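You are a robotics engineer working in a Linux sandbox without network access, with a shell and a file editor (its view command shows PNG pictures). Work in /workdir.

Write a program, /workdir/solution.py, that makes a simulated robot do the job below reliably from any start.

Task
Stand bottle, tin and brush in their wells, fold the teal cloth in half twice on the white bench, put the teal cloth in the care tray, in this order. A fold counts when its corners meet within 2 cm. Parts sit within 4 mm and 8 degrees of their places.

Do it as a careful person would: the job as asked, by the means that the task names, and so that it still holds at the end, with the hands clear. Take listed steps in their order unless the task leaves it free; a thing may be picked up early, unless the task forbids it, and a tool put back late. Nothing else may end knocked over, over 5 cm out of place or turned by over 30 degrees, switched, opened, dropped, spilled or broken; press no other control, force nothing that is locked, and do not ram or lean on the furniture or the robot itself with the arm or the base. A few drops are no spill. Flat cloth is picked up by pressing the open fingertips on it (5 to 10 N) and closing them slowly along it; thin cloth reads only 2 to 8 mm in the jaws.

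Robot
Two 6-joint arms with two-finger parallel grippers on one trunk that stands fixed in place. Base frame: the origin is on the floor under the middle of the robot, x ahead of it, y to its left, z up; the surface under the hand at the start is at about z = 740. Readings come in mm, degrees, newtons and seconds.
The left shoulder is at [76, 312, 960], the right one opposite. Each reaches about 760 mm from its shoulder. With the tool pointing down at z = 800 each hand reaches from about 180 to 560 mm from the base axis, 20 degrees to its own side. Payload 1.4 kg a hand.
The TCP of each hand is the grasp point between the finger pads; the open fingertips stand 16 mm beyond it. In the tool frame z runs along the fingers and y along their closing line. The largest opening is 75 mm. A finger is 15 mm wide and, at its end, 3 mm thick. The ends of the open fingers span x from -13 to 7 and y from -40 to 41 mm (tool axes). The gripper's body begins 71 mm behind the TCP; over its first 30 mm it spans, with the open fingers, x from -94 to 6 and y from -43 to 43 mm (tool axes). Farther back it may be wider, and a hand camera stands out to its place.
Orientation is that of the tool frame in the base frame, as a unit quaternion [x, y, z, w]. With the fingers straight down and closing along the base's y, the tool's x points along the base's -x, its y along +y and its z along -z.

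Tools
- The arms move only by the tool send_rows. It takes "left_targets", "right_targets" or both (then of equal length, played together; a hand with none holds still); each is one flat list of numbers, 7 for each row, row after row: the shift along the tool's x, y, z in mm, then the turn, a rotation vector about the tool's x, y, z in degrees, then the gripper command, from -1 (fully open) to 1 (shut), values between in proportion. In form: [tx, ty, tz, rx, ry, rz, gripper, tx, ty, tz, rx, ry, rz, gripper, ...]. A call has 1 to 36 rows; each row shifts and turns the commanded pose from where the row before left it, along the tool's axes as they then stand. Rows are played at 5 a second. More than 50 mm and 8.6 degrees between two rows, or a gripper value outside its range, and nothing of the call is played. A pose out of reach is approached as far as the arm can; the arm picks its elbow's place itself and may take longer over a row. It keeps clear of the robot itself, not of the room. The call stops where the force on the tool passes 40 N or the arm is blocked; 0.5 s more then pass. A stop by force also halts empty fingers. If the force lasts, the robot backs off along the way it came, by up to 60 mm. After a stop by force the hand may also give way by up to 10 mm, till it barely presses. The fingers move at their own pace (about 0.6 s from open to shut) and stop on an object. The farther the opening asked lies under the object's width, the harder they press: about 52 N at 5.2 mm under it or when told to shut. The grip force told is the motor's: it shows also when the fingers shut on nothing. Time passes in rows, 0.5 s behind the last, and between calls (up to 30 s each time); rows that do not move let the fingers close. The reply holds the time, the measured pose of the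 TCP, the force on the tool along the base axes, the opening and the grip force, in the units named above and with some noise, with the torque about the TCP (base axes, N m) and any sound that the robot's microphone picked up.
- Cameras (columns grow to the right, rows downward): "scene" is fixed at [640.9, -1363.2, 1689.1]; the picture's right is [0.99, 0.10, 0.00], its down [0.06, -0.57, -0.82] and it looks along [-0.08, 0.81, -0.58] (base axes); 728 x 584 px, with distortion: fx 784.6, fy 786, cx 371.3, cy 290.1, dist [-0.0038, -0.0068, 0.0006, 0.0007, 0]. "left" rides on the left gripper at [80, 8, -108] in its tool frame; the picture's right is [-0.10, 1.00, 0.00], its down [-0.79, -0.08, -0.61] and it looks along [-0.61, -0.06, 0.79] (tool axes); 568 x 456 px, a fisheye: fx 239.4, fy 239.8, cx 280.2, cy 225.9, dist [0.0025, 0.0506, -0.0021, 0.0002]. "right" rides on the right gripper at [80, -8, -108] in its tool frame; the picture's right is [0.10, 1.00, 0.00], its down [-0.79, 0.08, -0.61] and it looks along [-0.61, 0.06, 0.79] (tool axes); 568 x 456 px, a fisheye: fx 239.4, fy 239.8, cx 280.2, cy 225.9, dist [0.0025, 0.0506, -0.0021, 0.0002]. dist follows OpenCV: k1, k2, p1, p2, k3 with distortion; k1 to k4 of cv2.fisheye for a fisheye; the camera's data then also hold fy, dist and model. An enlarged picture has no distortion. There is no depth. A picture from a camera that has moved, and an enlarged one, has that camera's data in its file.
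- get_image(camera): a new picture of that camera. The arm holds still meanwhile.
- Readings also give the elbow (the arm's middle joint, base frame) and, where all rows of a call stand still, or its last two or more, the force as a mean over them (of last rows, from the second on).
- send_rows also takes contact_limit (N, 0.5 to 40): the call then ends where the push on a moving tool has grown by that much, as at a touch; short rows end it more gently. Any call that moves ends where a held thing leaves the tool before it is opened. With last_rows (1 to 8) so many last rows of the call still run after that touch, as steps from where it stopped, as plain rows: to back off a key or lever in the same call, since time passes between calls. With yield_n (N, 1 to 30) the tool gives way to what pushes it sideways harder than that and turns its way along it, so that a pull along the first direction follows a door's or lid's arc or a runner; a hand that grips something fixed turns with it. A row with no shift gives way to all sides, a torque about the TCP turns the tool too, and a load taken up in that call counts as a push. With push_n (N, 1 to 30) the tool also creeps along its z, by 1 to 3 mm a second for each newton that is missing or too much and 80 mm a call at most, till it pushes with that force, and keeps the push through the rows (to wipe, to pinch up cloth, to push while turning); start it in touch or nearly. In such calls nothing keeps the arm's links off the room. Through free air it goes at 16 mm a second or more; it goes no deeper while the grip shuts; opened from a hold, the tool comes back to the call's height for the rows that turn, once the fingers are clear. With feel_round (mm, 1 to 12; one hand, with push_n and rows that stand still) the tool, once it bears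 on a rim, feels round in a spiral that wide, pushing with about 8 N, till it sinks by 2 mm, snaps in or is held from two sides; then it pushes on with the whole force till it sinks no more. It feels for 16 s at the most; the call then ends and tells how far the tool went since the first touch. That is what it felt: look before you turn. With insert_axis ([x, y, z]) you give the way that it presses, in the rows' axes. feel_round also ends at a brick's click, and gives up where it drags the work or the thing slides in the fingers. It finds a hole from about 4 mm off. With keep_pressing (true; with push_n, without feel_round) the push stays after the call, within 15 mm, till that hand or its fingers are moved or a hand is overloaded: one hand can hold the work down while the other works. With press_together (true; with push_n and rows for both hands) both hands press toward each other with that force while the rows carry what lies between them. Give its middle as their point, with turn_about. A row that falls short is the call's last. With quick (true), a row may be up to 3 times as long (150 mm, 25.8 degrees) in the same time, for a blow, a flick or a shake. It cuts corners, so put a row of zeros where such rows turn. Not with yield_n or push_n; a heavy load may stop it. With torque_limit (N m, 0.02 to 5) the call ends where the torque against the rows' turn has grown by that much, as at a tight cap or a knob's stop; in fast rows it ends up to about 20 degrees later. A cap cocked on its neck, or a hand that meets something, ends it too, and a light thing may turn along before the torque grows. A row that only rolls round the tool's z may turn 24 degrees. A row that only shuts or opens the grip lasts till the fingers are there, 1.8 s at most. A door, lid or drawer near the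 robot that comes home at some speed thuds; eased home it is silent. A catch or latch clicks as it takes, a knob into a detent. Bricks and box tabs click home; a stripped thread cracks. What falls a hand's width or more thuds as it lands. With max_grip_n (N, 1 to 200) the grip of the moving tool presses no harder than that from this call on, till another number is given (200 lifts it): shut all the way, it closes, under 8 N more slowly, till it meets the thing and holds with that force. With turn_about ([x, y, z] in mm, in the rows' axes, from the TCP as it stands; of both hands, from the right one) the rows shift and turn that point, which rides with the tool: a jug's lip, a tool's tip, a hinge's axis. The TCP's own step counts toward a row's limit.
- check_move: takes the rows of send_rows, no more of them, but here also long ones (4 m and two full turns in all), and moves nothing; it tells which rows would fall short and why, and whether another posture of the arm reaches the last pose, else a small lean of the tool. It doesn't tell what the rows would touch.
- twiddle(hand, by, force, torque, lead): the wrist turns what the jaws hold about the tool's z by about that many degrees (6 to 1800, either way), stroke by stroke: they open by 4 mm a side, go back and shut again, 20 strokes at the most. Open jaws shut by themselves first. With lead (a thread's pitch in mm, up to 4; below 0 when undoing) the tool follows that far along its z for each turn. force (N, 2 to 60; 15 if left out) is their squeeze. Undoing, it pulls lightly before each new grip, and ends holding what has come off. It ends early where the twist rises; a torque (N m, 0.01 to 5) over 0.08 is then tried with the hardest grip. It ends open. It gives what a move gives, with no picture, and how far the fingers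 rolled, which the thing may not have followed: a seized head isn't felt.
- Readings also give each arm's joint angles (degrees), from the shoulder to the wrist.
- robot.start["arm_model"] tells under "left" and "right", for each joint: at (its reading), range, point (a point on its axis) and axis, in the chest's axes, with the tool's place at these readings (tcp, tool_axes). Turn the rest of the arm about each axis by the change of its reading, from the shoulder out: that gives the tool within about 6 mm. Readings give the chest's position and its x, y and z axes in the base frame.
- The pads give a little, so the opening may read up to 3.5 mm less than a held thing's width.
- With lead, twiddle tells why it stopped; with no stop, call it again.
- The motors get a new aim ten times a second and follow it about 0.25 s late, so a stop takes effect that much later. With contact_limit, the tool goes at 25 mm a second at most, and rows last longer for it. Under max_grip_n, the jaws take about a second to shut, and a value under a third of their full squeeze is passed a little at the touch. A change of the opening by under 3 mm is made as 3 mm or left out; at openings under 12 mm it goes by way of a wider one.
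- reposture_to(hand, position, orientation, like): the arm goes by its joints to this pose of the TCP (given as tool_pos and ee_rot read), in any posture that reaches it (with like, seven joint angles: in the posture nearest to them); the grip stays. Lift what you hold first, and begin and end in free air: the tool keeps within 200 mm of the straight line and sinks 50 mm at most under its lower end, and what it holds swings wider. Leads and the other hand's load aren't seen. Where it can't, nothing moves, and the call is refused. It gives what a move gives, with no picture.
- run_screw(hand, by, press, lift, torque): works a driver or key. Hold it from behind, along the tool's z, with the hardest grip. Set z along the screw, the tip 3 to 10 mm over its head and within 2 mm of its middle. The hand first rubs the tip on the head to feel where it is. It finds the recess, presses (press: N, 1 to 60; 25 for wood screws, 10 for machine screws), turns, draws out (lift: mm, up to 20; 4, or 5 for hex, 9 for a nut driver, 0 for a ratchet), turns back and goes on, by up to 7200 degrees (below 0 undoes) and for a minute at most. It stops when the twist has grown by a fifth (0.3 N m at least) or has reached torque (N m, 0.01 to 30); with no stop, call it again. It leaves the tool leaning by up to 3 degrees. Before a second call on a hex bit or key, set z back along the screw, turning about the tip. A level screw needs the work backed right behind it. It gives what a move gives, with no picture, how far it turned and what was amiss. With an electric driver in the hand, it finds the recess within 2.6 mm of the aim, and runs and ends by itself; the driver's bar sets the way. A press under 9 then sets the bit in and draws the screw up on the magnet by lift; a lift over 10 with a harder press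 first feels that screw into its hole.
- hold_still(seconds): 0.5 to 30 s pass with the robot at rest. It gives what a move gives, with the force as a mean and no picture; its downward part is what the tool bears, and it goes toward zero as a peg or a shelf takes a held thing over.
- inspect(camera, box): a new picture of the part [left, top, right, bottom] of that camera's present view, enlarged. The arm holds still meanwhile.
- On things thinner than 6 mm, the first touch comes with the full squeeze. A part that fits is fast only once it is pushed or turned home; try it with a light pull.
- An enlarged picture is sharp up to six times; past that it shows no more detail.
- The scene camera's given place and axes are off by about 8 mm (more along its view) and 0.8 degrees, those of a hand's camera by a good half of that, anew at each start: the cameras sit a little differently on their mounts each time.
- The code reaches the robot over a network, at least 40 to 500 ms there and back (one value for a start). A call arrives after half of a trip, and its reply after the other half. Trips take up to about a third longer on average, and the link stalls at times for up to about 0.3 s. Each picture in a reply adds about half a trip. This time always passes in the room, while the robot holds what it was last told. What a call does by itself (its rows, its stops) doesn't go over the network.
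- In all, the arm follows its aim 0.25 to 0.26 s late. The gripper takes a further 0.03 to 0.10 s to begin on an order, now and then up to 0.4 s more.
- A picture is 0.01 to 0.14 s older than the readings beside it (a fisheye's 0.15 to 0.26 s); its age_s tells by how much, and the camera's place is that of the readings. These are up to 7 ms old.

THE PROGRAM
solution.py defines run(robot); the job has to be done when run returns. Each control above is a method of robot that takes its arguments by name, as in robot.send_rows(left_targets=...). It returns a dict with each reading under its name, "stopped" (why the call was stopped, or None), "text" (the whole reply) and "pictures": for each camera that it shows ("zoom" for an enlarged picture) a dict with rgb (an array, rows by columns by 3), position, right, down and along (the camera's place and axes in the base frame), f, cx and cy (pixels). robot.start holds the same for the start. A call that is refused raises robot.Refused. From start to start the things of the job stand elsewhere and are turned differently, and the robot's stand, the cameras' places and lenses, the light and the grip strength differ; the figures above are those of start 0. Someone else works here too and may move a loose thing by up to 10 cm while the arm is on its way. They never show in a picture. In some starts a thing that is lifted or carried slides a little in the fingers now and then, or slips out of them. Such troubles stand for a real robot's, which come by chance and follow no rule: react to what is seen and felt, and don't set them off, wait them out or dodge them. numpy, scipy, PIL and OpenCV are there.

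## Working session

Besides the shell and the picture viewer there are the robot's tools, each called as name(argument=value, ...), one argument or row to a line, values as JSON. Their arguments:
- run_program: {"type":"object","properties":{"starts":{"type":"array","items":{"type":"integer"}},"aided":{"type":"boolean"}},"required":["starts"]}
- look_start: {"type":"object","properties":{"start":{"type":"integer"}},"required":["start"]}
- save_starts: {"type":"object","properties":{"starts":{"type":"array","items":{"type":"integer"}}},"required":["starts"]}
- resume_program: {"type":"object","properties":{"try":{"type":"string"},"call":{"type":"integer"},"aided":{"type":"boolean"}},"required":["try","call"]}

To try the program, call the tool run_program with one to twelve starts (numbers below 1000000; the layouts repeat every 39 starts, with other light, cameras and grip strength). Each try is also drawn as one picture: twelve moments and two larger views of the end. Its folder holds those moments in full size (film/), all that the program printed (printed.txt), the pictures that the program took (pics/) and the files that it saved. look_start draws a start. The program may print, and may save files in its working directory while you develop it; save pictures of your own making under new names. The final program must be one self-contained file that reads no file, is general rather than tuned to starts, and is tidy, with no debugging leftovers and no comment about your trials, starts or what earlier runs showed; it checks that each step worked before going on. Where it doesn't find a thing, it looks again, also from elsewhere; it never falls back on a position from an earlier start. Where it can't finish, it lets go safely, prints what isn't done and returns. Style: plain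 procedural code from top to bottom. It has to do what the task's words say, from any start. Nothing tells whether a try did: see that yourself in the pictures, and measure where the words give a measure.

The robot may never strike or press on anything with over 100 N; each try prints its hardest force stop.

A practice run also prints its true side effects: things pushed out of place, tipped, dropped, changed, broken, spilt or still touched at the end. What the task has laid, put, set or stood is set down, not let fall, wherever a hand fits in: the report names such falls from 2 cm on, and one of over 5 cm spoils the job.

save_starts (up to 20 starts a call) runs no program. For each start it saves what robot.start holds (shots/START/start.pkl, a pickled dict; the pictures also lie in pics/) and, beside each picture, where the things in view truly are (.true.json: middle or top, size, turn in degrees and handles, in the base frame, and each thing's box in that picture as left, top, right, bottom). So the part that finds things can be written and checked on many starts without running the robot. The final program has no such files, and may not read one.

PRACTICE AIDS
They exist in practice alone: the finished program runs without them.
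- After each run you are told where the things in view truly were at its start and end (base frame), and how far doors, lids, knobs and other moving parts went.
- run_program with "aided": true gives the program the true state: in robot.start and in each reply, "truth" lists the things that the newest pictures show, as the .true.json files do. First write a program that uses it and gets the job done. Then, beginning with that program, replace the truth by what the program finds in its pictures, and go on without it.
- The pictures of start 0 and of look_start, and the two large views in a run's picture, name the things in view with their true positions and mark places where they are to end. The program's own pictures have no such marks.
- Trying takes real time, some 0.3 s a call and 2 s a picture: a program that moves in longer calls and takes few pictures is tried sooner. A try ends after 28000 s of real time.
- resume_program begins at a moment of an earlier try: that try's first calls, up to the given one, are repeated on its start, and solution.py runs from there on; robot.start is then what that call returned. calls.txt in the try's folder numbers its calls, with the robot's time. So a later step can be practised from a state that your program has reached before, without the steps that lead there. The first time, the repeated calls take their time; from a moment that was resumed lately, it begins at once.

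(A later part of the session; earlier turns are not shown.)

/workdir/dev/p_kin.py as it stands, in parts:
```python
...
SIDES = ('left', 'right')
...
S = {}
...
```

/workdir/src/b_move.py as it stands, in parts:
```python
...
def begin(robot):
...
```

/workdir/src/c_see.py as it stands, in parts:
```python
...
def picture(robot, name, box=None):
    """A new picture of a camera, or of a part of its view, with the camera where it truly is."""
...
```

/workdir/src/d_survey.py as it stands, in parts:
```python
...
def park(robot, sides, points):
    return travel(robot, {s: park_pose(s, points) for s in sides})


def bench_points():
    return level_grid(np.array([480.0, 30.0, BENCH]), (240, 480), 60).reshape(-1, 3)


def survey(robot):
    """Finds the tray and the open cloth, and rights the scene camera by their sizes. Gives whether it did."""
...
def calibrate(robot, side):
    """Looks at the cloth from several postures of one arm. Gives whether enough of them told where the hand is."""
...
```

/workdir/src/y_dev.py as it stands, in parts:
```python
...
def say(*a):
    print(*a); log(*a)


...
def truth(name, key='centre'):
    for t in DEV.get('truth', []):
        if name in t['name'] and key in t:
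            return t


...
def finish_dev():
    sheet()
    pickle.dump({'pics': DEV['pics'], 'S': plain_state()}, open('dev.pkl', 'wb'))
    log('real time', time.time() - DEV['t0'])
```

```bash
cd /workdir; cat src/y_dev.py dev/mk.sh dev/last.sh dev/lib.py; cat dev/p_move0.py | sed -n 1,200p
```

```text
# ---- dev helpers
import time, pickle
DEV = {'log': open('log.txt', 'w'), 'pics': [], 'snaps': [], 't0': time.time()}
np.set_printoptions(suppress=True, precision=1, linewidth=200)


def log(*a):
    print(*a, file=DEV['log'], flush=True)


def say(*a):
    print(*a); log(*a)


def note(reply):
    if 'left_tool_pos' in reply:
        S['last'] = reply
    if 'truth' in reply:
        DEV['truth'] = reply['truth']
    DEV['calls'] = DEV.get('calls', -1) + 1
    return reply


def log_play(paths, options):
    r = S['last']
    for s in paths:
        p, R = reading(s)
        log(f"  #{DEV['calls']} t{r['t']} {s[0]} n{len(paths[s])} p{where(s)[0]} d{p - S['aim'][s][0]} dR{vec_of(R @ S['aim'][s][1].T)} F{force(s)} w{width(s)} g{r[s + '_grasp_force']}", options or '', r['stopped'] or '')
    extra = [l for l in r['text'].split('\n') if not l.startswith(('left_', 'right_', 'chest', 't:', 'right joints', 'left joints', 'stopped'))]
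    if extra: log('     TEXT', extra)


def log_picture(name, cam):
    DEV['pics'].append((DEV['calls'], name, {k: v for k, v in cam.items() if k != 'rgb'}, {t['name'] + ('_top' if 'top' in t else ''): t for t in DEV.get('truth', [])}))
    log(f"  #{DEV['calls']} picture {name}", 'zoom' if 'model' not in cam else '')


def log_learn(cam, righted, seen):
    side = cam['side']
    if seen:
        log('  learn', side, 'before', seen[0] - cam['position'], vec_of(seen[1].T @ axes_of(cam)), 'after', seen[0] - righted['position'], vec_of(seen[1].T @ axes_of(righted)), 'tips', len(S['tips'][side]), S['errors'][side])
    else:
        log('  learn', side, 'nothing')


def truth(name, key='centre'):
    for t in DEV.get('truth', []):
        if name in t['name'] and key in t:
            return t


def snap(robot, centre, half):
    DEV['snaps'].append(close_up(robot, 'scene', around(np.array(centre, float), half))['rgb'])


def hand_snap(robot, side):
    DEV['snaps'].append(picture(robot, side)['rgb'])


def tip_snap(robot, side):
    DEV['snaps'].append(picture(robot, side, [184, 130, 384, 290])['rgb'])


def sheet(cols=5, w=340, name='sheet.png'):
    ims = []
    for i in DEV['snaps']:
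        k = min(w / i.shape[1], w * .8 / i.shape[0]); im = np.zeros((int(w * .8), w, 3), np.uint8)
        j = cv2.resize(i[:, :, ::-1], (int(i.shape[1] * k), int(i.shape[0] * k)), interpolation=cv2.INTER_AREA)
        im[:j.shape[0], :j.shape[1]] = j[:im.shape[0], :im.shape[1]]; cv2.putText(im, str(len(ims)), (4, 18), 0, .6, (0, 0, 255), 2); ims.append(im)
    while len(ims) % cols: ims.append(ims[0] * 0)
    if ims: cv2.imwrite(name, np.vstack([np.hstack(ims[i:i + cols]) for i in range(0, len(ims), cols)]))


def true_corners(tag='', out=None):
    t = truth('cloth')
    if not t: return None
    c = np.array(t['own_corners'])
    (out or log)(tag, 'CLOTH', c.astype(int).tolist(), 'top', t['top_z'], 'open', t['lies_open'], 'd03 %.0f d12 %.0f d01 %.0f d23 %.0f d02 %.0f d13 %.0f' % tuple(norm(c[i] - c[j]) for i, j in ((0, 3), (1, 2), (0, 1), (2, 3), (0, 2), (1, 3))))
    return c


def plain_state():
    return {k: v for k, v in S.items() if k != 'last'}


def finish_dev():
    sheet()
    pickle.dump({'pics': DEV['pics'], 'S': plain_state()}, open('dev.pkl', 'wb'))
    log('real time', time.time() - DEV['t0'])
#!/bin/bash
# dev build: parts + dev helpers + given main
cd /workdir; cat src/[a-x]_*.py src/y_dev.py "$@" > solution.py; python3 -m py_compile solution.py && wc -l solution.py
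#!/bin/bash
cd /workdir/runs; d=$(ls -d */ | tail -1); [ -f $d/sheet.png ] && cp $d/sheet.png ../dev/last.png; echo $d; tail -1 $d/calls.txt
[ -n "$1" ] && grep -E "$1" $d/printed.txt | cut -c1-220
exit 0
import glob,os,json
_cwd=os.getcwd(); os.makedirs('/tmp/w',exist_ok=True); _src=''.join(open(f).read() for f in sorted(glob.glob('/workdir/src/[a-y]_*.py'))); os.chdir('/tmp/w'); open('/tmp/w/all.py','w').write(_src); exec(compile(_src,'/tmp/w/all.py','exec')); os.chdir(_cwd)
np.set_printoptions(suppress=True,precision=1,linewidth=200)
def load_run(d):
    D=pickle.load(open(d+'/dev.pkl','rb')); files=sorted(f for f in glob.glob(d+'/pics/*.png') if not os.path.basename(f).startswith('000'))
    out=[]
    for (n,name,cam,tr),f in zip(D['pics'],files):
        cam=dict(cam); cam['rgb']=cv2.imread(f)[:,:,::-1].copy(); cam['n']=n; cam['name']=name; cam['truth']=tr; cam['file']=f; out.append(cam)
    return out,D['S']
def show(ims,cols=3,w=500,name='/workdir/dev/last.png'):
    DEV['snaps']=ims; sheet(cols,w,name)
def dots(im,uv,col=(255,0,0),r=1.0):
    for u,v in np.asarray(uv).reshape(-1,2):
        if abs(u)<1e4 and abs(v)<1e4: cv2.circle(im,(int(u*16),int(v*16)),int(r*16),col,-1,16,4)
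    return im


def keep(reply):
    if 'left_tool_pos' in reply:
        S['last'] = reply
    if 'truth' in reply:
        S['truth'] = reply['truth']
    return reply


def read(side):
    r = S['last']
    return np.array(r[side + '_tool_pos'], float), Rot.from_quat(r[side + '_ee_rot']).as_matrix()


def width(side):
    return S['last'][side + '_gripper_width']


def force(side):
    return np.array(S['last'][side + '_contact_force'], float)


def grip_for(opening):
    return float(np.clip(1 - opening / 37.5, -1, 1))


def begin(robot):
    keep(robot.start)
    S['aim'] = {s: read(s) for s in SIDES}
    S['grip'] = {s: (grip_for(width(s)) if S['last'][s + '_grasp_force'] < 3 else 1.0) for s in SIDES}


def play(robot, paths, **options):
    """Plays lists of (place, axes, grip) for one hand or both; gives the reason of a stop, or None."""
    n = max(len(v) for v in paths.values())
    paths = {s: v + [v[-1]] * (n - len(v)) for s, v in paths.items()}
    for first in range(0, n, 36):
        args = {}
        for s, path in paths.items():
            p, R = S['aim'][s]
            rows = []
            for p1, R1, g in path[first:first + 36]:
                rows += [*(R.T @ (p1 - p)), *vec_of(R.T @ R1), g]
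                p, R = p1, R1
            args[s + '_targets'] = [round(float(x), 4) for x in rows]
            S['aim'][s], S['grip'][s] = (p, R), g
        reply = keep(robot.send_rows(**args, **options))
        if S.get('verbose'):
            for s in paths:
                p, R = read(s)
                print(f"  t{reply['t']} {s[0]} p{p} d{np.round(p - S['aim'][s][0], 1)} dR{np.round(vec_of(R @ S['aim'][s][1].T), 1)} F{force(s)} w{width(s)} g{reply[s + '_grasp_force']}", options or '', reply['stopped'] or '')
            extra = [l for l in reply['text'].split('\n') if not l.startswith(('left_', 'right_', 'chest', 't:', 'right joints', 'left joints'))]
        if reply['stopped'] or 'push_n' in options:
            for s in paths:
                S['aim'][s] = read(s)
        if reply['stopped']:
            return reply['stopped']
    return None


def rows_between(a, b, step, turn):
    return max(1, int(np.ceil(max(np.linalg.norm(b[0] - a[0]) / step, np.linalg.norm(vec_of(a[1].T @ b[1])) / turn))))


def line(a, b, n, g):
    v = vec_of(a[1].T @ b[1])
    return [(a[0] + (b[0] - a[0]) * k / n, a[1] @ rotv(v * k / n), g) for k in range(1, n + 1)]


def move(robot, goals, step=30.0, turn=7.0, **options):
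    """Takes the hands on straight lines through their lists of poses, in step with each other."""
    goals = {s: (v if isinstance(v, list) else [v]) for s, v in goals.items()}
    here = {s: S['aim'][s] for s in goals}
    paths = {s: [] for s in goals}
    for k in range(max(len(v) for v in goals.values())):
        there = {s: v[min(k, len(v) - 1)] for s, v in goals.items()}
        n = max(rows_between(here[s], there[s], step, turn) for s in goals)
        for s in goals:
            paths[s] += line(here[s], there[s], n, S['grip'][s])
        here = there
    return play(robot, paths, **options)


def set_grip(robot, sides, opening, rows=1, **options):
    g = grip_for(opening)
    return play(robot, {s: [(*S['aim'][s], S['grip'][s] + (g - S['grip'][s]) * k / rows) for k in range(1, rows + 1)] for s in sides}, **options)


def project(cam, pts):
    pts = np.asarray(pts, float)
    d = (pts - cam['position']) @ np.array([cam['right'], cam['down'], cam['along']]).T
    if cam.get('model') == 'fisheye':
        rho = np.maximum(np.hypot(d[..., 0], d[..., 1]), 1e-9)
        t = np.arctan2(rho, d[..., 2])
        k = cam['dist']
        xy = d[..., :2] * (t * (1 + t ** 2 * (k[0] + t ** 2 * (k[1] + t ** 2 * (k[2] + t ** 2 * k[3])))) / rho)[..., None]
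    else:
        xy = d[..., :2] / np.maximum(d[..., 2:], 1e-3)
        if cam.get('dist') is not None:
            k1, k2, p1, p2, k3 = cam['dist']
            x, y = np.clip(xy[..., 0], -1.5, 1.5), np.clip(xy[..., 1], -1.5, 1.5)
            r2 = x * x + y * y
            g = 1 + r2 * (k1 + r2 * (k2 + r2 * k3))
            xy = np.stack([x * g + 2 * p1 * x * y + p2 * (r2 + 2 * x * x), y * g + p1 * (r2 + 2 * y * y) + 2 * p2 * x * y], -1)
    return xy * [cam['f'], cam.get('fy', cam['f'])] + [cam['cx'], cam['cy']]


def truth(name, key='centre'):
    for t in S['truth']:
        if name in t['name'] and key in t:
            return t


def snap(robot, centre, half, name=None):
    cam = S.setdefault('scene', None) or robot.get_image(camera='scene')['pictures']['scene']
    S['scene'] = cam
    u, v = project(cam, centre)
    h = half * cam['f'] / np.linalg.norm(np.array(centre) - cam['position'])
    r = keep(robot.inspect(camera='scene', box=[int(max(0, u - h)), int(max(0, v - h * .8)), int(min(727, u + h)), int(min(583, v + h * .8))]))
    S.setdefault('snaps', []).append(r['pictures']['zoom']['rgb'])
    return r['pictures']['zoom']


def hand_snap(robot, side):
    r = keep(robot.get_image(camera=side))
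    S.setdefault('snaps', []).append(r['pictures'][side]['rgb'])
    return r['pictures'][side]


def sheet(name='sheet.png', cols=3, w=500):
    ims = [cv2.resize(i[:, :, ::-1], (w, int(w * .8)), interpolation=cv2.INTER_AREA) for i in S.pop('snaps', [])]
    while len(ims) % cols: ims.append(ims[0] * 0)
    if ims: cv2.imwrite(name, np.vstack([np.hstack(ims[i:i + cols]) for i in range(0, len(ims), cols)]))


def cloth_truth(tag=''):
    t = truth('cloth')
    print(tag, 'CLOTH', {k: v for k, v in t.items() if k not in ('name', 'box')} if t else None)


def resync(sides):
    for s in sides:
        S['aim'][s] = read(s)


def tip_snap(robot, side):
    r = keep(robot.inspect(camera=side, box=[184, 130, 384, 290]))
    S.setdefault('snaps', []).append(r['pictures']['zoom']['rgb'])


def pinch(robot, sides, push=7, rows=8):
    play(robot, {s: [(*S['aim'][s], S['grip'][s])] * 7 for s in sides}, push_n=push)
    for _ in range(3):
        if not set_grip(robot, sides, 0, rows, push_n=push):
            break
        for s in sides:
            S['grip'][s] = grip_for(width(s))
        rows = 3


def corners(tag=''):
    t = truth('cloth')
    c = np.array(t['own_corners'])
    print(tag, 'CLOTH', c.astype(int).tolist(), 'top', t['top_z'], 'open', t['lies_open'], 'd03 %.0f d12 %.0f d01 %.0f d23 %.0f' % tuple(np.linalg.norm(c[i] - c[j]) for i, j in ((0, 3), (1, 2), (0, 1), (2, 3))))
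    return c


def joint_path(side, a, b, step=40.0, turn=8.0):
    qa, qb = joints_for(side, *a)[0], joints_for(side, *b)[0]
    fine = [pose_for(side, qa + (qb - qa) * k / 60) for k in range(61)]
    cost = max(max(np.linalg.norm(v[0] - u[0]) / step, np.linalg.norm(vec_of(u[1].T @ v[1])) / turn) for u, v in zip(fine, fine[1:]))
    n = max(1, int(np.ceil(cost * 60)))
    return [pose_for(side, qa + (qb - qa) * k / n) for k in range(1, n)] + [b]


def travel(robot, goals, step=40.0, turn=8.0, **options):
    paths = {}
    for s, v in goals.items():
        here, paths[s] = S['aim'][s], []
        for pose in (v if isinstance(v, list) else [v]):
            paths[s] += [(*x, S['grip'][s]) for x in joint_path(s, here, pose, step, turn)]
            here = pose
    return play(robot, paths, **options)


def rays(cam, uv):
    xy = (np.asarray(uv, float) - [cam['cx'], cam['cy']]) / [cam['f'], cam.get('fy', cam['f'])]
    if cam.get('model') == 'fisheye':
        rho = np.maximum(np.linalg.norm(xy, axis=-1), 1e-9)
        k, t = cam['dist'], rho.copy()
        for _ in range(12):
            t = (t + rho / (1 + t ** 2 * (k[0] + t ** 2 * (k[1] + t ** 2 * (k[2] + t ** 2 * k[3]))))) / 2
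        d = np.concatenate([xy * (np.sin(t) / rho)[..., None], np.cos(t)[..., None]], -1)
    else:
        if cam.get('dist') is not None:
            xy = cv2.undistortPoints(xy.reshape(-1, 1, 2), np.eye(3), np.asarray(cam['dist'], float)).reshape(xy.shape)
        d = np.concatenate([xy, np.ones_like(xy[..., :1])], -1)
    return d @ np.array([cam['right'], cam['down'], cam['along']])
```

```bash
cd /workdir; cat > dev/m1.py <<'EOF'


def run(robot):
    begin(robot)
    try:
        picture(robot, 'scene')
        park(robot, SIDES, bench_points())
        ok = survey(robot)
        say('survey', ok)
        if ok:
            c = np.array(truth('cloth')['own_corners']); t = truth('tray')
            say('corner err', (S['corners'] - c)[:, :2].tolist() and np.round((S['corners'] - c)[:, :2], 1).tolist(), 'tray', S['tray'], t['centre'] if t else None)
            for s in SIDES:
                say(s, calibrate(robot, s), S['errors'][s])
                park(robot, [s], bench_points())
    finally:
        finish_dev()
EOF
dev/mk.sh dev/m1.py; cat dev/e4.py | head -80
```

```text
891 solution.py


def run(robot):
    import time, pickle; t0 = time.time()
    np.set_printoptions(suppress=True, precision=1)
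    begin(robot)
    c = corners(); T0 = S['truth']
    tray = np.array(truth('tray')['centre'])
    rng = np.random.default_rng(int(c[0][0]))
    park = {s: (np.array([250, SIGN[s] * 420, 960.]), tool(SIGN[s] * 25)) for s in SIDES}
    travel(robot, park)
    out = {'truth': T0, 'start': robot.start, 'shots': []}
    out['cloth'] = snap(robot, c.mean(0), 270)
    out['wells'] = snap(robot, tray + [110, 0, 10], 130)
    out['tray'] = snap(robot, tray, 200)
    out['items'] = [snap(robot, truth(n)['centre'] if truth(n) else tray, 100) for n in ('bottle', 'tin', 'brush')]
    for side in SIDES:
        n = 0
        while n < 22:
            p = c.mean(0) + [rng.uniform(-200, 150), SIGN[side] * rng.uniform(-100, 300), 0]
            p[2] = rng.uniform(885, 930) if (side == 'left' and p[1] > 0) else rng.uniform(820, 930)
            h = heading(p - arm_base(side))
            R = rotv([0, 0, h]) @ rotv([0, -rng.uniform(-10, 45), 0]) @ tool(rng.uniform(-100, 100) if n % 2 else rng.uniform(-20, 20), 0, rng.uniform(-15, 15))
            if joints_for(side, p, R)[1] < 8 or p[0] < 280 or p[1] > 300: continue
            path = joint_path(side, S['aim'][side], (p, R))
            if min(x[0][2] - (70 if x[0][1] > 80 else 0) for x in path) < 810: continue
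            n += 1
            travel(robot, {side: (p, R)})
            cam = robot.get_image(camera=side)['pictures'][side]
            out['shots'].append((side, {k: v for k, v in S['last'].items() if k.startswith(side)}, cam, S['aim'][side]))
            print(side, read(side)[0] - p, vec_of(read(side)[1] @ R.T), force(side), S['last']['stopped'])
        travel(robot, {side: [(S['aim'][side][0] * [1, 1, 0] + UP * 940, tool(heading(S['aim'][side][0] - arm_base(side)), 0)) if 0 else park[side]]})
    pickle.dump(out, open('data.pkl', 'wb'))
    print(time.time() - t0)
```

run_program(
  starts=[21,3,28,23],
  aided=true,
)

```text
start 21: the program ran to its end; ended at 48 s after 37 calls; force stops 0; side effects: none; picture: runs/009_start21/film.png
truly, at the start (base frame, mm): polish bottle middle [577.0, 257.0, 797.0], turned 112.0 degrees; wax tin middle [477.0, 225.0, 756.0], turned 60.0 degrees; upholstery brush middle [390.0, 304.0, 758.0], turned 172.0 degrees; teal cloth middle [516.0, -1.0, 741.0], its own corners [[321.0, 155.0, 741.0], [362.0, -186.0, 741.0], [702.0, -151.0, 741.0], [661.0, 190.0, 741.0]], 100% lying open; white bench top [645.0, -15.0, 740.0], turned -90.0 degrees; care tray top [461.0, -325.0, 744.0], turned -90.0 degrees; care tray middle [495.0, -325.0, 752.0], turned -90.0 degrees
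truly, at the end (base frame, mm): polish bottle middle [577.0, 257.0, 797.0], turned 112.0 degrees; wax tin middle [477.0, 225.0, 756.0], turned 60.0 degrees; upholstery brush middle [390.0, 304.0, 758.0], turned 172.0 degrees; teal cloth middle [516.0, -1.0, 741.0], its own corners [[321.0, 155.0, 741.0], [362.0, -186.0, 741.0], [702.0, -151.0, 741.0], [661.0, 190.0, 741.0]], 100% lying open; white bench top [645.0, -15.0, 740.0], turned -90.0 degrees; care tray top [461.0, -325.0, 744.0], turned -90.0 degrees; care tray middle [495.0, -325.0, 752.0], turned -90.0 degrees
survey True
corner err [[-12.4, -2.9], [-10.6, -1.9], [-8.5, -2.2], [-10.6, -2.9]] tray [ 487.  -325.5    0.2] [495.0, -325.0, 752.0]
left True [ 0.  -7.1 -1.7 -0.2 -0.2  0.5  3.   1.3  1.2  0.3  0.1  2.8 -2.2 -0.2 -0.1 -0. ]
right True [ 1.4 -4.6 -0.4 -0.4  0.1  0.5  2.2 -1.5 -1.   0.4 -5.5 -0.6  4.7  0.1  0.   0.1]

start 3: the program ran to its end; ended at 54 s after 37 calls; force stops 0; side effects: none; picture: runs/009_start3/film.png
truly, at the start (base frame, mm): polish bottle middle [488.0, 393.0, 797.0], turned 159.0 degrees; wax tin middle [574.0, 391.0, 756.0], turned 14.0 degrees; upholstery brush middle [317.0, 338.0, 758.0], turned 120.0 degrees; teal cloth middle [511.0, 112.0, 741.0], its own corners [[332.0, 286.0, 741.0], [340.0, -57.0, 741.0], [681.0, -55.0, 741.0], [673.0, 288.0, 741.0]], 100% lying open; white bench top [595.0, 85.0, 740.0], turned -90.0 degrees; care tray top [411.0, -225.0, 744.0], turned -90.0 degrees; care tray middle [445.0, -225.0, 752.0], turned -90.0 degrees
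truly, at the end (base frame, mm): polish bottle middle [488.0, 393.0, 797.0], turned 159.0 degrees; wax tin middle [574.0, 391.0, 756.0], turned 14.0 degrees; upholstery brush middle [317.0, 338.0, 758.0], turned 120.0 degrees; teal cloth middle [511.0, 112.0, 741.0], its own corners [[332.0, 286.0, 741.0], [340.0, -57.0, 741.0], [681.0, -55.0, 741.0], [673.0, 288.0, 741.0]], 100% lying open; white bench top [595.0, 85.0, 740.0], turned -90.0 degrees; care tray top [411.0, -225.0, 744.0], turned -90.0 degrees; care tray middle [445.0, -225.0, 752.0], turned -90.0 degrees
survey True
corner err [[-12.6, 19.3], [-16.2, 18.1], [-14.9, 14.1], [-10.9, 14.6]] tray [ 427.6 -207.2   -0.7] [445.0, -225.0, 752.0]
left True [-32.7  23.4  -0.6   1.1  -0.3  -0.5  -4.2   1.3   2.4  -0.1  -1.8   1.4   1.5   0.3  -0.2   0.2]
right True [-27.9  16.6  -0.4  -0.6   0.2  -0.6  -1.8   0.1   3.3   0.3  -0.6   6.   -0.5   0.5  -0.1   0.2]

start 28: the program ran to its end; ended at 57 s after 37 calls; force stops 0; side effects: none; picture: runs/009_start28/film.png
truly, at the start (base frame, mm): polish bottle middle [346.0, 192.0, 797.0], turned 123.0 degrees; wax tin middle [283.0, 331.0, 756.0], turned 102.0 degrees; upholstery brush middle [698.0, 212.0, 758.0], turned -43.0 degrees; teal cloth middle [493.0, -50.0, 741.0], its own corners [[306.0, 116.0, 741.0], [330.0, -227.0, 741.0], [671.0, -210.0, 741.0], [647.0, 133.0, 741.0]], 100% lying open; white bench top [595.0, -65.0, 740.0], turned -90.0 degrees; care tray top [411.0, -375.0, 744.0], turned -90.0 degrees; care tray middle [445.0, -375.0, 752.0], turned -90.0 degrees
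truly, at the end (base frame, mm): polish bottle middle [346.0, 192.0, 797.0], turned 123.0 degrees; wax tin middle [283.0, 331.0, 756.0], turned 102.0 degrees; upholstery brush middle [698.0, 212.0, 758.0], turned -43.0 degrees; teal cloth middle [493.0, -50.0, 741.0], its own corners [[306.0, 116.0, 741.0], [330.0, -227.0, 741.0], [671.0, -210.0, 741.0], [647.0, 133.0, 741.0]], 100% lying open; white bench top [595.0, -65.0, 740.0], turned -90.0 degrees; care tray top [411.0, -375.0, 744.0], turned -90.0 degrees
survey True
corner err [[24.9, 4.5], [20.3, 4.1], [21.2, 0.1], [26.4, 0.9]] tray [ 463.8 -371.3   -0.6] [445.0, -375.0, 752.0]
left True [37.6  5.2  1.1  0.5  0.4  0.1  2.6  0.2 -1.3  0.3  7.1  0.4 -8.5 -0.2 -0.5  0.1]
right True [15.6  4.2 -0.8 -0.6 -0.4  0.3 -1.3 -0.1  1.3  0.3  0.3  1.   3.7  0.1  0.2  0.1]

start 23: the program ran to its end; ended at 53 s after 37 calls; force stops 0; side effects: none; picture: runs/009_start23/film.png
truly, at the start (base frame, mm): polish bottle middle [605.0, 286.0, 797.0], turned -81.0 degrees; wax tin middle [478.0, 248.0, 756.0], turned 78.0 degrees; upholstery brush middle [364.0, 285.0, 758.0], turned -42.0 degrees; teal cloth middle [464.0, -17.0, 741.0], its own corners [[286.0, 159.0, 741.0], [291.0, -184.0, 741.0], [633.0, -186.0, 741.0], [628.0, 157.0, 741.0]], 100% lying open; white bench top [545.0, -15.0, 740.0], turned -90.0 degrees; care tray top [361.0, -325.0, 744.0], turned -90.0 degrees; care tray middle [395.0, -325.0, 752.0], turned -90.0 degrees
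truly, at the end (base frame, mm): polish bottle middle [605.0, 286.0, 797.0], turned -81.0 degrees; wax tin middle [478.0, 248.0, 756.0], turned 78.0 degrees; upholstery brush middle [364.0, 285.0, 758.0], turned -42.0 degrees; teal cloth middle [464.0, -17.0, 741.0], its own corners [[286.0, 159.0, 741.0], [291.0, -184.0, 741.0], [633.0, -186.0, 741.0], [628.0, 157.0, 741.0]], 100% lying open; white bench top [545.0, -15.0, 740.0], turned -90.0 degrees; care tray top [361.0, -325.0, 744.0], turned -90.0 degrees; care tray middle [395.0, -325.0, 752.0], turned -90.0 degrees
survey True
corner err [[-13.4, -2.0], [-9.8, -4.2], [-9.6, 0.3], [-12.9, 1.3]] tray [ 387.2 -327.2    0.6] [395.0, -325.0, 752.0]
left True [-10.9  -5.7   0.1  -1.   -0.    0.1   0.9  -1.2  -1.4   0.1  -0.8  -0.4  -3.5  -0.3  -0.    0.1]
right True [-9.1 -7.6  0.6  0.4  0.   0.  -0.2 -0.3 -0.2  0.2  2.6  5.  -5.7 -0.2 -0.2  0.1]
```

```bash
cd /workdir; for s in 21 3 28 23; do echo == $s; grep -E "learn|real" runs/009_start$s/log.txt | cut -c1-200; done; grep -E "^  #" runs/009_start21/log.txt | head -40 | cut -c1-170
```

```text
== 21
  learn left before [-5.8 -1.2  7.8] [3.  2.  1.6] after [ 0.1 -0.1  0.1] [0. 0. 0.] tips 2 [-0.5 -3.6  0.1  0.1  0.2  0.2  2.8  1.3  1.8 -0.  -0.5  2.6 -2.9 -0.2  0.   0.1]
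  learn left before [ 0.3  1.7 -3.9] [ 0.5  0.  -0.3] after [ 0.2  0.6 -1. ] [ 0.   0.  -0.2] tips 4 [ 0.6 -5.5 -0.9 -0.1  0.3  0.3  3.1  1.2  1.4  0.2  0.8  2.7 -2.2 -0.2 -0.5  0. ]
  learn left before [-1.5 -2.7  1.8] [ 0.4 -0.5 -0.2] after [-0.4 -1.   0.8] [ 0.1 -0.1 -0.1] tips 6 [-3.1 -7.2 -0.2 -0.4  0.4  0.2  2.6  1.4  1.1  0.3 -0.2  3.  -2.7 -0.2 -0.1  0.1]
  learn left before [ 0.4 -1.4  4. ] [-0.1 -0.1 -0.1] after [-0.2 -0.1  2.3] [-0.1 -0.1 -0. ] tips 8 [-0.2 -7.1 -1.6 -0.2 -0.1  0.4  3.   1.3  1.1  0.3 -0.2  2.7 -2.7 -0.2 -0.1 -0. ]
  learn left before [ 0.4  3.8 -1.1] [-0.5  0.   0.2] after [ 0.5  3.9 -0.7] [-0.4  0.1  0.1] tips 9 [ 0.  -7.1 -1.7 -0.2 -0.2  0.5  3.   1.3  1.2  0.3  0.1  2.8 -2.2 -0.2 -0.1 -0. ]
  learn right before [ 1.3 -8.1 -2.6] [-0.1  3.   0.4] after [ 0.  -0.1 -0. ] [0. 0. 0.] tips 2 [ 0.2 -4.5 -1.3 -0.3  0.3  0.3  2.1 -1.3 -0.8  0.  -4.7 -1.4  3.7 -0.  -0.   0. ]
  learn right before [ 2.3 -0.7 -1.5] [-0.5  0.5  0.2] after [ 1.2 -0.2 -0.4] [-0.   0.2  0.1] tips 4 [ 1.4 -2.8 -1.5 -0.6  0.4  0.3  2.5 -1.6 -1.2  0.3 -4.2 -0.7  4.4  0.1 -0.3  0.1]
  learn right before [-0.8  2.4  3.9] [-0.5 -0.3 -0.1] after [0.1 0.7 2.2] [-0.1  0.  -0.1] tips 6 [-3.  -1.3  1.1 -0.9  0.7  0.1  1.9 -1.3 -1.4  0.4 -5.  -1.4  4.2  0.   0.1  0. ]
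  learn right before [2.8 2.5 3.6] [0.3 0.  0.1] after [0.9 0.2 2. ] [ 0.2 -0.1  0. ] tips 8 [ 1.4 -2.9  0.1 -0.5  0.1  0.6  2.1 -1.4 -1.1  0.4 -5.2 -1.1  4.2  0.1  0.   0.1]
  learn right before [ 0.  -3.7 -1.6] [ 0.3  0.2 -0.4] after [-0.3 -3.  -0.9] [ 0.3  0.2 -0.4] tips 10 [ 1.4 -4.6 -0.4 -0.4  0.1  0.5  2.2 -1.5 -1.   0.4 -5.5 -0.6  4.7  0.1  0.   0.1]
real time 66.59973692893982
== 3
  learn left before [-21.8  14.   -6.7] [-0.2 -5.4  1.2] after [-0.2  0.2 -0.3] [-0.  -0.1  0. ] tips 2 [-33.1  10.5  -1.3  -0.9  -0.3  -0.1  -4.6   0.7   0.5  -0.   -0.4   1.7  -2.1  -0.2  -0.2   0.2
  learn left before [-3.3 -1.7 -0.7] [-1.1 -0.2 -0.2] after [-0.4 -0.4 -0.3] [-0.1 -0.1  0. ] tips 4 [-33.8  20.2  -0.6   0.5  -0.2  -0.2  -4.9   0.9   1.8  -0.2  -1.1   1.4  -1.    0.1  -0.    0.1]
  learn left before [ 0.2 -0.9  0.7] [ 0.2  0.4 -0.4] after [ 0.8 -0.5  0.7] [ 0.   0.2 -0.2] tips 5 [-33.3  20.8  -0.4   0.7  -0.4  -0.2  -4.7   1.1   1.8  -0.2  -1.6   0.9   0.3   0.2  -0.1   0.1]
  learn left before [ 0.2 -2.4 -1.1] [ 0.1  0.4 -0.2] after [-0.3 -1.  -0.9] [ 0.1  0.2 -0.2] tips 7 [-33.1  22.9  -0.8   1.1  -0.3  -0.4  -4.4   1.3   2.2  -0.1  -1.8   1.    0.8   0.3  -0.2   0.1]
  learn left before [1.1 2.2 0.2] [0.  0.  0.1] after [1.1 1.9 0.3] [-0.1  0.   0. ] tips 9 [-32.7  23.4  -0.6   1.1  -0.3  -0.5  -4.2   1.3   2.4  -0.1  -1.8   1.4   1.5   0.3  -0.2   0.2]
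  learn right before [-25.8  30.2  -2.3] [ 1.2 -1.5 -4.1] after [-0.1  0.2  0. ] [-0. -0. -0.] tips 2 [-19.5  10.7  -0.    0.7  -0.   -0.1  -1.8   0.7   4.8  -0.    0.2   4.4  -0.4   0.   -0.   -0. ]
  learn right before [ 3.2 -2.8 -0.7] [-0.7  0.1  0. ] after [ 1.3 -1.3  0. ] [0.1 0.1 0.1] tips 4 [-25.2  17.3  -0.4  -0.4   0.   -0.1  -1.6   0.5   3.7   0.2   0.1   4.5  -0.4   0.   -0.3  -0. ]
  learn right before [-2.1  1.4  0.2] [ 0.4 -0.7 -0. ] after [-0.8  1.1  0.6] [ 0.1 -0.1 -0. ] tips 6 [-29.   18.6   0.4  -0.8   0.2  -0.4  -2.    0.2   3.2   0.4   0.2   5.6  -0.2   0.4  -0.    0. ]
  learn right before [1.1 1.3 1.4] [ 0.3 -0.3 -0.1] after [0.  0.6 1. ] [ 0.1 -0.2 -0.1] tips 8 [-27.1  17.7   0.3  -0.6   0.2  -0.5  -1.8   0.1   3.3   0.3   0.5   5.8  -0.1   0.5  -0.2   0.1]
  learn right before [ 0.5 -3.1 -0.7] [ 0.3  0.1 -0.2] after [ 0.3 -1.3 -0.3] [ 0.1  0.1 -0.2] tips 10 [-27.9  16.6  -0.4  -0.6   0.2  -0.6  -1.8   0.1   3.3   0.3  -0.6   6.   -0.5   0.5  -0.1   0.2]
real time 69.01840019226074
== 28
  learn left before [26.7 12.2 13.7] [ 1.8  1.9 -1.6] after [ 0.3 -0.   0.4] [ 0.  0. -0.] tips 1 [30.2  3.3  3.3 -0.5 -0.3 -0.2  2.9  0.6 -2.   0.   1.6 -2.  -1.7  0.1  0.1  0.1]
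  learn left before [-7.3  0.5 -6.5] [ 0.3  0.3 -0.5] after [-0.2 -0.1 -1. ] [ 0.1  0.1 -0.2] tips 3 [34.5  2.7  0.1  0.   0.4  0.2  2.4  0.3 -1.7  0.4  7.2  0.5 -9.  -0.1 -0.4  0.1]
  learn left before [0.9 0.5 1.3] [-0.   0.1 -0.1] after [0.7 0.1 0.9] [ 0.   0.1 -0.1] tips 5 [34.6  3.2  1.1  0.1  0.5  0.1  2.3  0.3 -1.7  0.3  7.4  0.3 -9.1 -0.1 -0.4  0.1]
  learn left before [ 2.8 -1.5  2.6] [-0.3  0.1 -0.2] after [ 1.4 -0.3  1.8] [-0.1 -0.  -0.1] tips 7 [37.7  5.   1.   0.4  0.4  0.1  2.6  0.2 -1.4  0.2  7.4  0.1 -8.9 -0.2 -0.5  0.1]
  learn left before [ 0.7  1.5 -0.5] [-0.1 -0.1  0.3] after [ 0.8  1.  -0.2] [-0.1 -0.   0.2] tips 8 [37.6  5.2  1.1  0.5  0.4  0.1  2.6  0.2 -1.3  0.3  7.1  0.4 -8.5 -0.2 -0.5  0.1]
  learn right before [16.5  5.2 -6. ] [ 0.5 -1.1 -2. ] after [0.1 0.  0. ] [-0.  0. -0.] tips 2 [16.   1.8 -0.  -0.2  0.1 -0.1 -1.3 -0.   1.6  0.   1.4  0.6  3.2 -0.   0.1  0.1]
  learn right before [ 1.3 -1.7  0.1] [-0.2  0.2  0.2] after [ 0.6 -1.1  0.3] [0.  0.1 0.1] tips 3 [16.5  3.2 -0.2 -0.5 -0.  -0.  -1.1 -0.1  1.3  0.2  1.6  0.7  3.6  0.  -0.   0.1]
  learn right before [-2.7  2.3  1.3] [-0.2 -0.5 -0.1] after [-0.7  1.1  0.7] [-0.  -0.1 -0.1] tips 5 [12.6  6.1  1.1 -1.   0.1 -0.  -1.6 -0.1  0.9  0.3  1.1  1.   3.6 -0.   0.3 -0. ]
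  learn right before [1.3 3.  1.1] [ 0.2  0.  -0.2] after [0.  0.9 0.5] [ 0.1 -0.  -0.1] tips 7 [15.8  5.7 -0.2 -0.6 -0.4  0.4 -1.4 -0.1  1.3  0.3  1.2  0.6  3.7  0.1  0.2  0. ]
  learn right before [ 1.  -2.3 -0.3] [ 0.   0.1 -0.1] after [ 0.4 -0.9 -0.1] [ 0.   0.  -0.1] tips 9 [15.6  4.2 -0.8 -0.6 -0.4  0.3 -1.3 -0.1  1.3  0.3  0.3  1.   3.7  0.1  0.2  0.1]
real time 72.75423288345337
== 23
  learn left before [-8.6  0.2  6.3] [-0.2  1.3 -0.3] after [-0.  0.  0.] [-0.  0. -0.] tips 2 [-7.   0.1  0.4  0.1 -0.   0.   1.  -0.9 -0.1 -0.  -1.1  0.1 -3.5 -0.  -0.1  0.1]
  learn left before [ 1.7  0.  -1.3] [0.8 0.1 0.1] after [ 0.2 -0.3 -0.4] [0.1 0.  0. ] tips 4 [-8.7 -4.4  0.3 -0.6  0.1  0.1  1.2 -1.  -0.9  0.1 -0.6 -0.  -3.5 -0.1 -0.3  0.1]
  learn left before [-1.4 -1.   0.2] [-0.1 -0.5 -0.2] after [-0.1 -0.4  0.3] [-0.  -0.1 -0.1] tips 6 [-11.4  -4.3   0.7  -0.8   0.2  -0.    0.8  -1.1  -1.2   0.1  -1.5  -0.4  -3.9  -0.3  -0.1   0.1]
  learn left before [-0.4  0.1  1.4] [-0.  -0.2 -0.2] after [-0.2  0.1  1. ] [-0.  -0.1 -0.1] tips 8 [-11.5  -4.8  -0.   -0.9   0.1  -0.    0.9  -1.1  -1.3   0.1  -1.6  -0.5  -4.1  -0.3  -0.1   0.1]
  learn left before [ 0.6  0.4 -0. ] [-0.3  0.   0.1] after [ 0.6  1.2 -0.2] [-0.1  0.   0.1] tips 9 [-10.9  -5.7   0.1  -1.   -0.    0.1   0.9  -1.2  -1.4   0.1  -0.8  -0.4  -3.5  -0.3  -0.    0.1]
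  learn right before [-14.7  -2.9   5.8] [ 0.6 -0.1  0.5] after [-0.1 -0.1 -0. ] [ 0. -0.  0.] tips 2 [-11.1  -4.1   0.3  -0.1  -0.2   0.   -0.1  -0.3  -0.6   0.    2.7   4.2  -4.8  -0.2  -0.   -0. ]
  learn right before [-1.1 -0.5 -2. ] [0.  0.2 0.4] after [ 0.1 -0.3 -0.5] [0.  0.1 0.2] tips 4 [-8.8 -6.   0.1  0.3 -0.   0.   0.1 -0.3 -0.3  0.1  3.3  4.3 -4.8 -0.2 -0.3  0.1]
  learn right before [-0.7  0.2  1.5] [-0.2 -0.3 -0. ] after [-0.5  0.5  0.5] [ 0. -0. -0.] tips 6 [-10.6  -4.8   1.3   0.1   0.1  -0.1  -0.2  -0.2  -0.6   0.2   4.1   4.7  -4.9  -0.3  -0.1   0.1]
  learn right before [1.9 1.3 1.1] [ 0.4 -0.2 -0.1] after [0.4 0.3 0.8] [ 0.2 -0.2 -0.1] tips 8 [-8.6 -6.3  1.3  0.4 -0.   0.1 -0.2 -0.4 -0.3  0.1  3.6  4.5 -5.2 -0.1 -0.2  0.1]
  learn right before [ 0.5 -1.2 -0.4] [ 0.1 -0.2 -0.3] after [-0.3  0.1 -0.2] [ 0.  -0.1 -0.2] tips 10 [-9.1 -7.6  0.6  0.4  0.   0.  -0.2 -0.3 -0.2  0.2  2.6  5.  -5.7 -0.2 -0.2  0.1]
real time 69.87074565887451
  #1 picture scene 
  #2 t3.3 l n13 p[318.8 300.5 999.5] d[-1.2  0.5 -0.5] dR[-0.1 -0.3 -0.2] F[-1.8  0.4 -0.8] w75.0 g0.0  
  #2 t3.3 r n13 p[ 183.7 -447.3  999.2] d[ 1.6 -1.8 -0.8] dR[-0.2  0.1  0.3] F[-0.1  3.8 -2.6] w75.0 g0.0  
  #3 picture scene 
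  #4 picture scene zoom
  #5 picture scene zoom
  #6 t6.2 l n7 p[389.2 110.8 915.8] d[-1.8  1.3  0.8] dR[0.1 0.3 0. ] F[-8.3  4.5 -2.1] w75.0 g0.0  
  #7 t7.0 l n1 p[390.  110.9 916.1] d[-0.5  1.   0.9] dR[-0.1  0.   0.2] F[-1.7  1.  -0.5] w75.0 g0.2  
  #8 picture left 
  #9 t9.0 l n5 p[430.5 -20.4 913.2] d[-0.4  0.  -1.9] dR[ 0.3  0.7 -0.1] F[ 3.5 -2.4  1.4] w75.0 g0.1  
  #10 t9.8 l n1 p[430.5 -20.4 913.2] d[-0.3  0.  -1.4] dR[ 0.2  0.5 -0.1] F[ 2.2 -1.7 -0.5] w75.0 g0.0  
  #11 picture left 
  #12 t13.3 l n12 p[373.7 168.1 914. ] d[ 2.9 -1.5 -0.8] dR[ 0.  -0.5  0. ] F[ 5.7 -3.7  0.8] w75.0 g0.1  
  #13 t14.1 l n1 p[373.6 168.4 913.9] d[ 1.9 -0.8 -0.8] dR[ 0.2 -0.4  0. ] F[ 1.6 -1.1 -0.6] w75.0 g0.0  
  #14 picture left 
  #15 t16.3 l n6 p[522. 230. 916.] d[1.2 0.5 1.2] dR[ 0.2 -0.6 -0.2] F[-11.5   1.2  -3. ] w75.0 g0.0  
  #16 t17.1 l n1 p[522.1 230.2 916.3] d[0.9 0.4 1.1] dR[ 0.3 -0.5 -0.1] F[-2.4  1.  -0.8] w75.0 g0.0  
  #17 picture left 
  #18 t20.6 l n13 p[381.4  30.4 914.2] d[ 0.6  0.9 -0.8] dR[-0.2  0.4  0.2] F[ 8.2 -4.4  2.2] w75.0 g0.0  
  #19 t21.4 l n1 p[380.7  30.6 913.8] d[-0.3  0.8 -1. ] dR[-0.2  0.5  0.2] F[ 2.4 -1.6  0.3] w75.0 g0.0  
  #20 picture left 
  #21 t24.1 l n9 p[321.1 298.8 999.4] d[ 1.3 -1.2 -0.6] dR[ 0.  -0.   0.4] F[1.5 0.4 1.1] w75.0 g0.0  
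  #22 t27.9 r n16 p[ 389.6 -110.2  917.7] d[-1.4  0.3  2.7] dR[ 0.3 -0.2  0.1] F[4.6 2.2 1.9] w75.0 g0.1  
  #23 t28.7 r n1 p[ 389.4 -110.6  917.6] d[-1.2 -0.2  1.8] dR[ 0.2 -0.   0. ] F[ 0.4 -0.5  0.2] w75.0 g0.0  
  #24 picture right 
  #25 t30.8 r n5 p[432.9  17.6 915.1] d[ 2.  -1.9  0.1] dR[-0.2  0.3 -0.2] F[6.  7.5 1.3] w75.0 g0.2  
  #26 t31.6 r n1 p[431.2  18.7 914.4] d[-0.3 -0.2 -0.7] dR[-0.1  0.3  0.1] F[1.6 1.6 0.4] w75.0 g0.1  
  #27 picture right 
  #28 t35.1 r n12 p[ 372.3 -169.1  912.5] d[ 1.5  1.6 -2.5] dR[-0.3 -0.2 -0.1] F[2.7 2.3 0.1] w75.0 g0.1  
  #29 t35.8 r n1 p[ 372.2 -169.2  912.3] d[ 0.9  0.9 -2. ] dR[-0.2  0.  -0.2] F[ 0.6  0.5 -0.5] w75.0 g0.1  
  #30 picture right 
  #31 t38.3 r n7 p[ 526.1 -285.4  917.1] d[-0.7  0.1  2.1] dR[-0.2 -0.3  0.3] F[-11.    0.2  -3.5] w75.0 g0.0  
  #32 t39.1 r n1 p[ 526.4 -286.2  917.9] d[-0.2 -0.8  2.3] dR[-0.1 -0.2  0.2] F[-0.9  0.2  0. ] w75.0 g0.1  
  #33 picture right 
  #34 t42.6 r n13 p[380.  -30.8 913.7] d[-0.9 -0.3 -1.4] dR[0.4 0.6 0.1] F[3.2 2.6 0.5] w75.0 g0.0  
  #35 t43.4 r n1 p[380.  -30.7 913.6] d[-0.6 -0.1 -1.1] dR[0.3 0.4 0.1] F[2.4 0.7 0.8] w75.0 g0.1  
  #36 picture right 
  #37 t48.1 r n19 p[ 181.  -444.5 1001.3] d[-1.   0.9  1.3] dR[-0.2 -0.1 -0.1] F[ 2.2 -0.8  1.8] w75.0 g0.2  
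```

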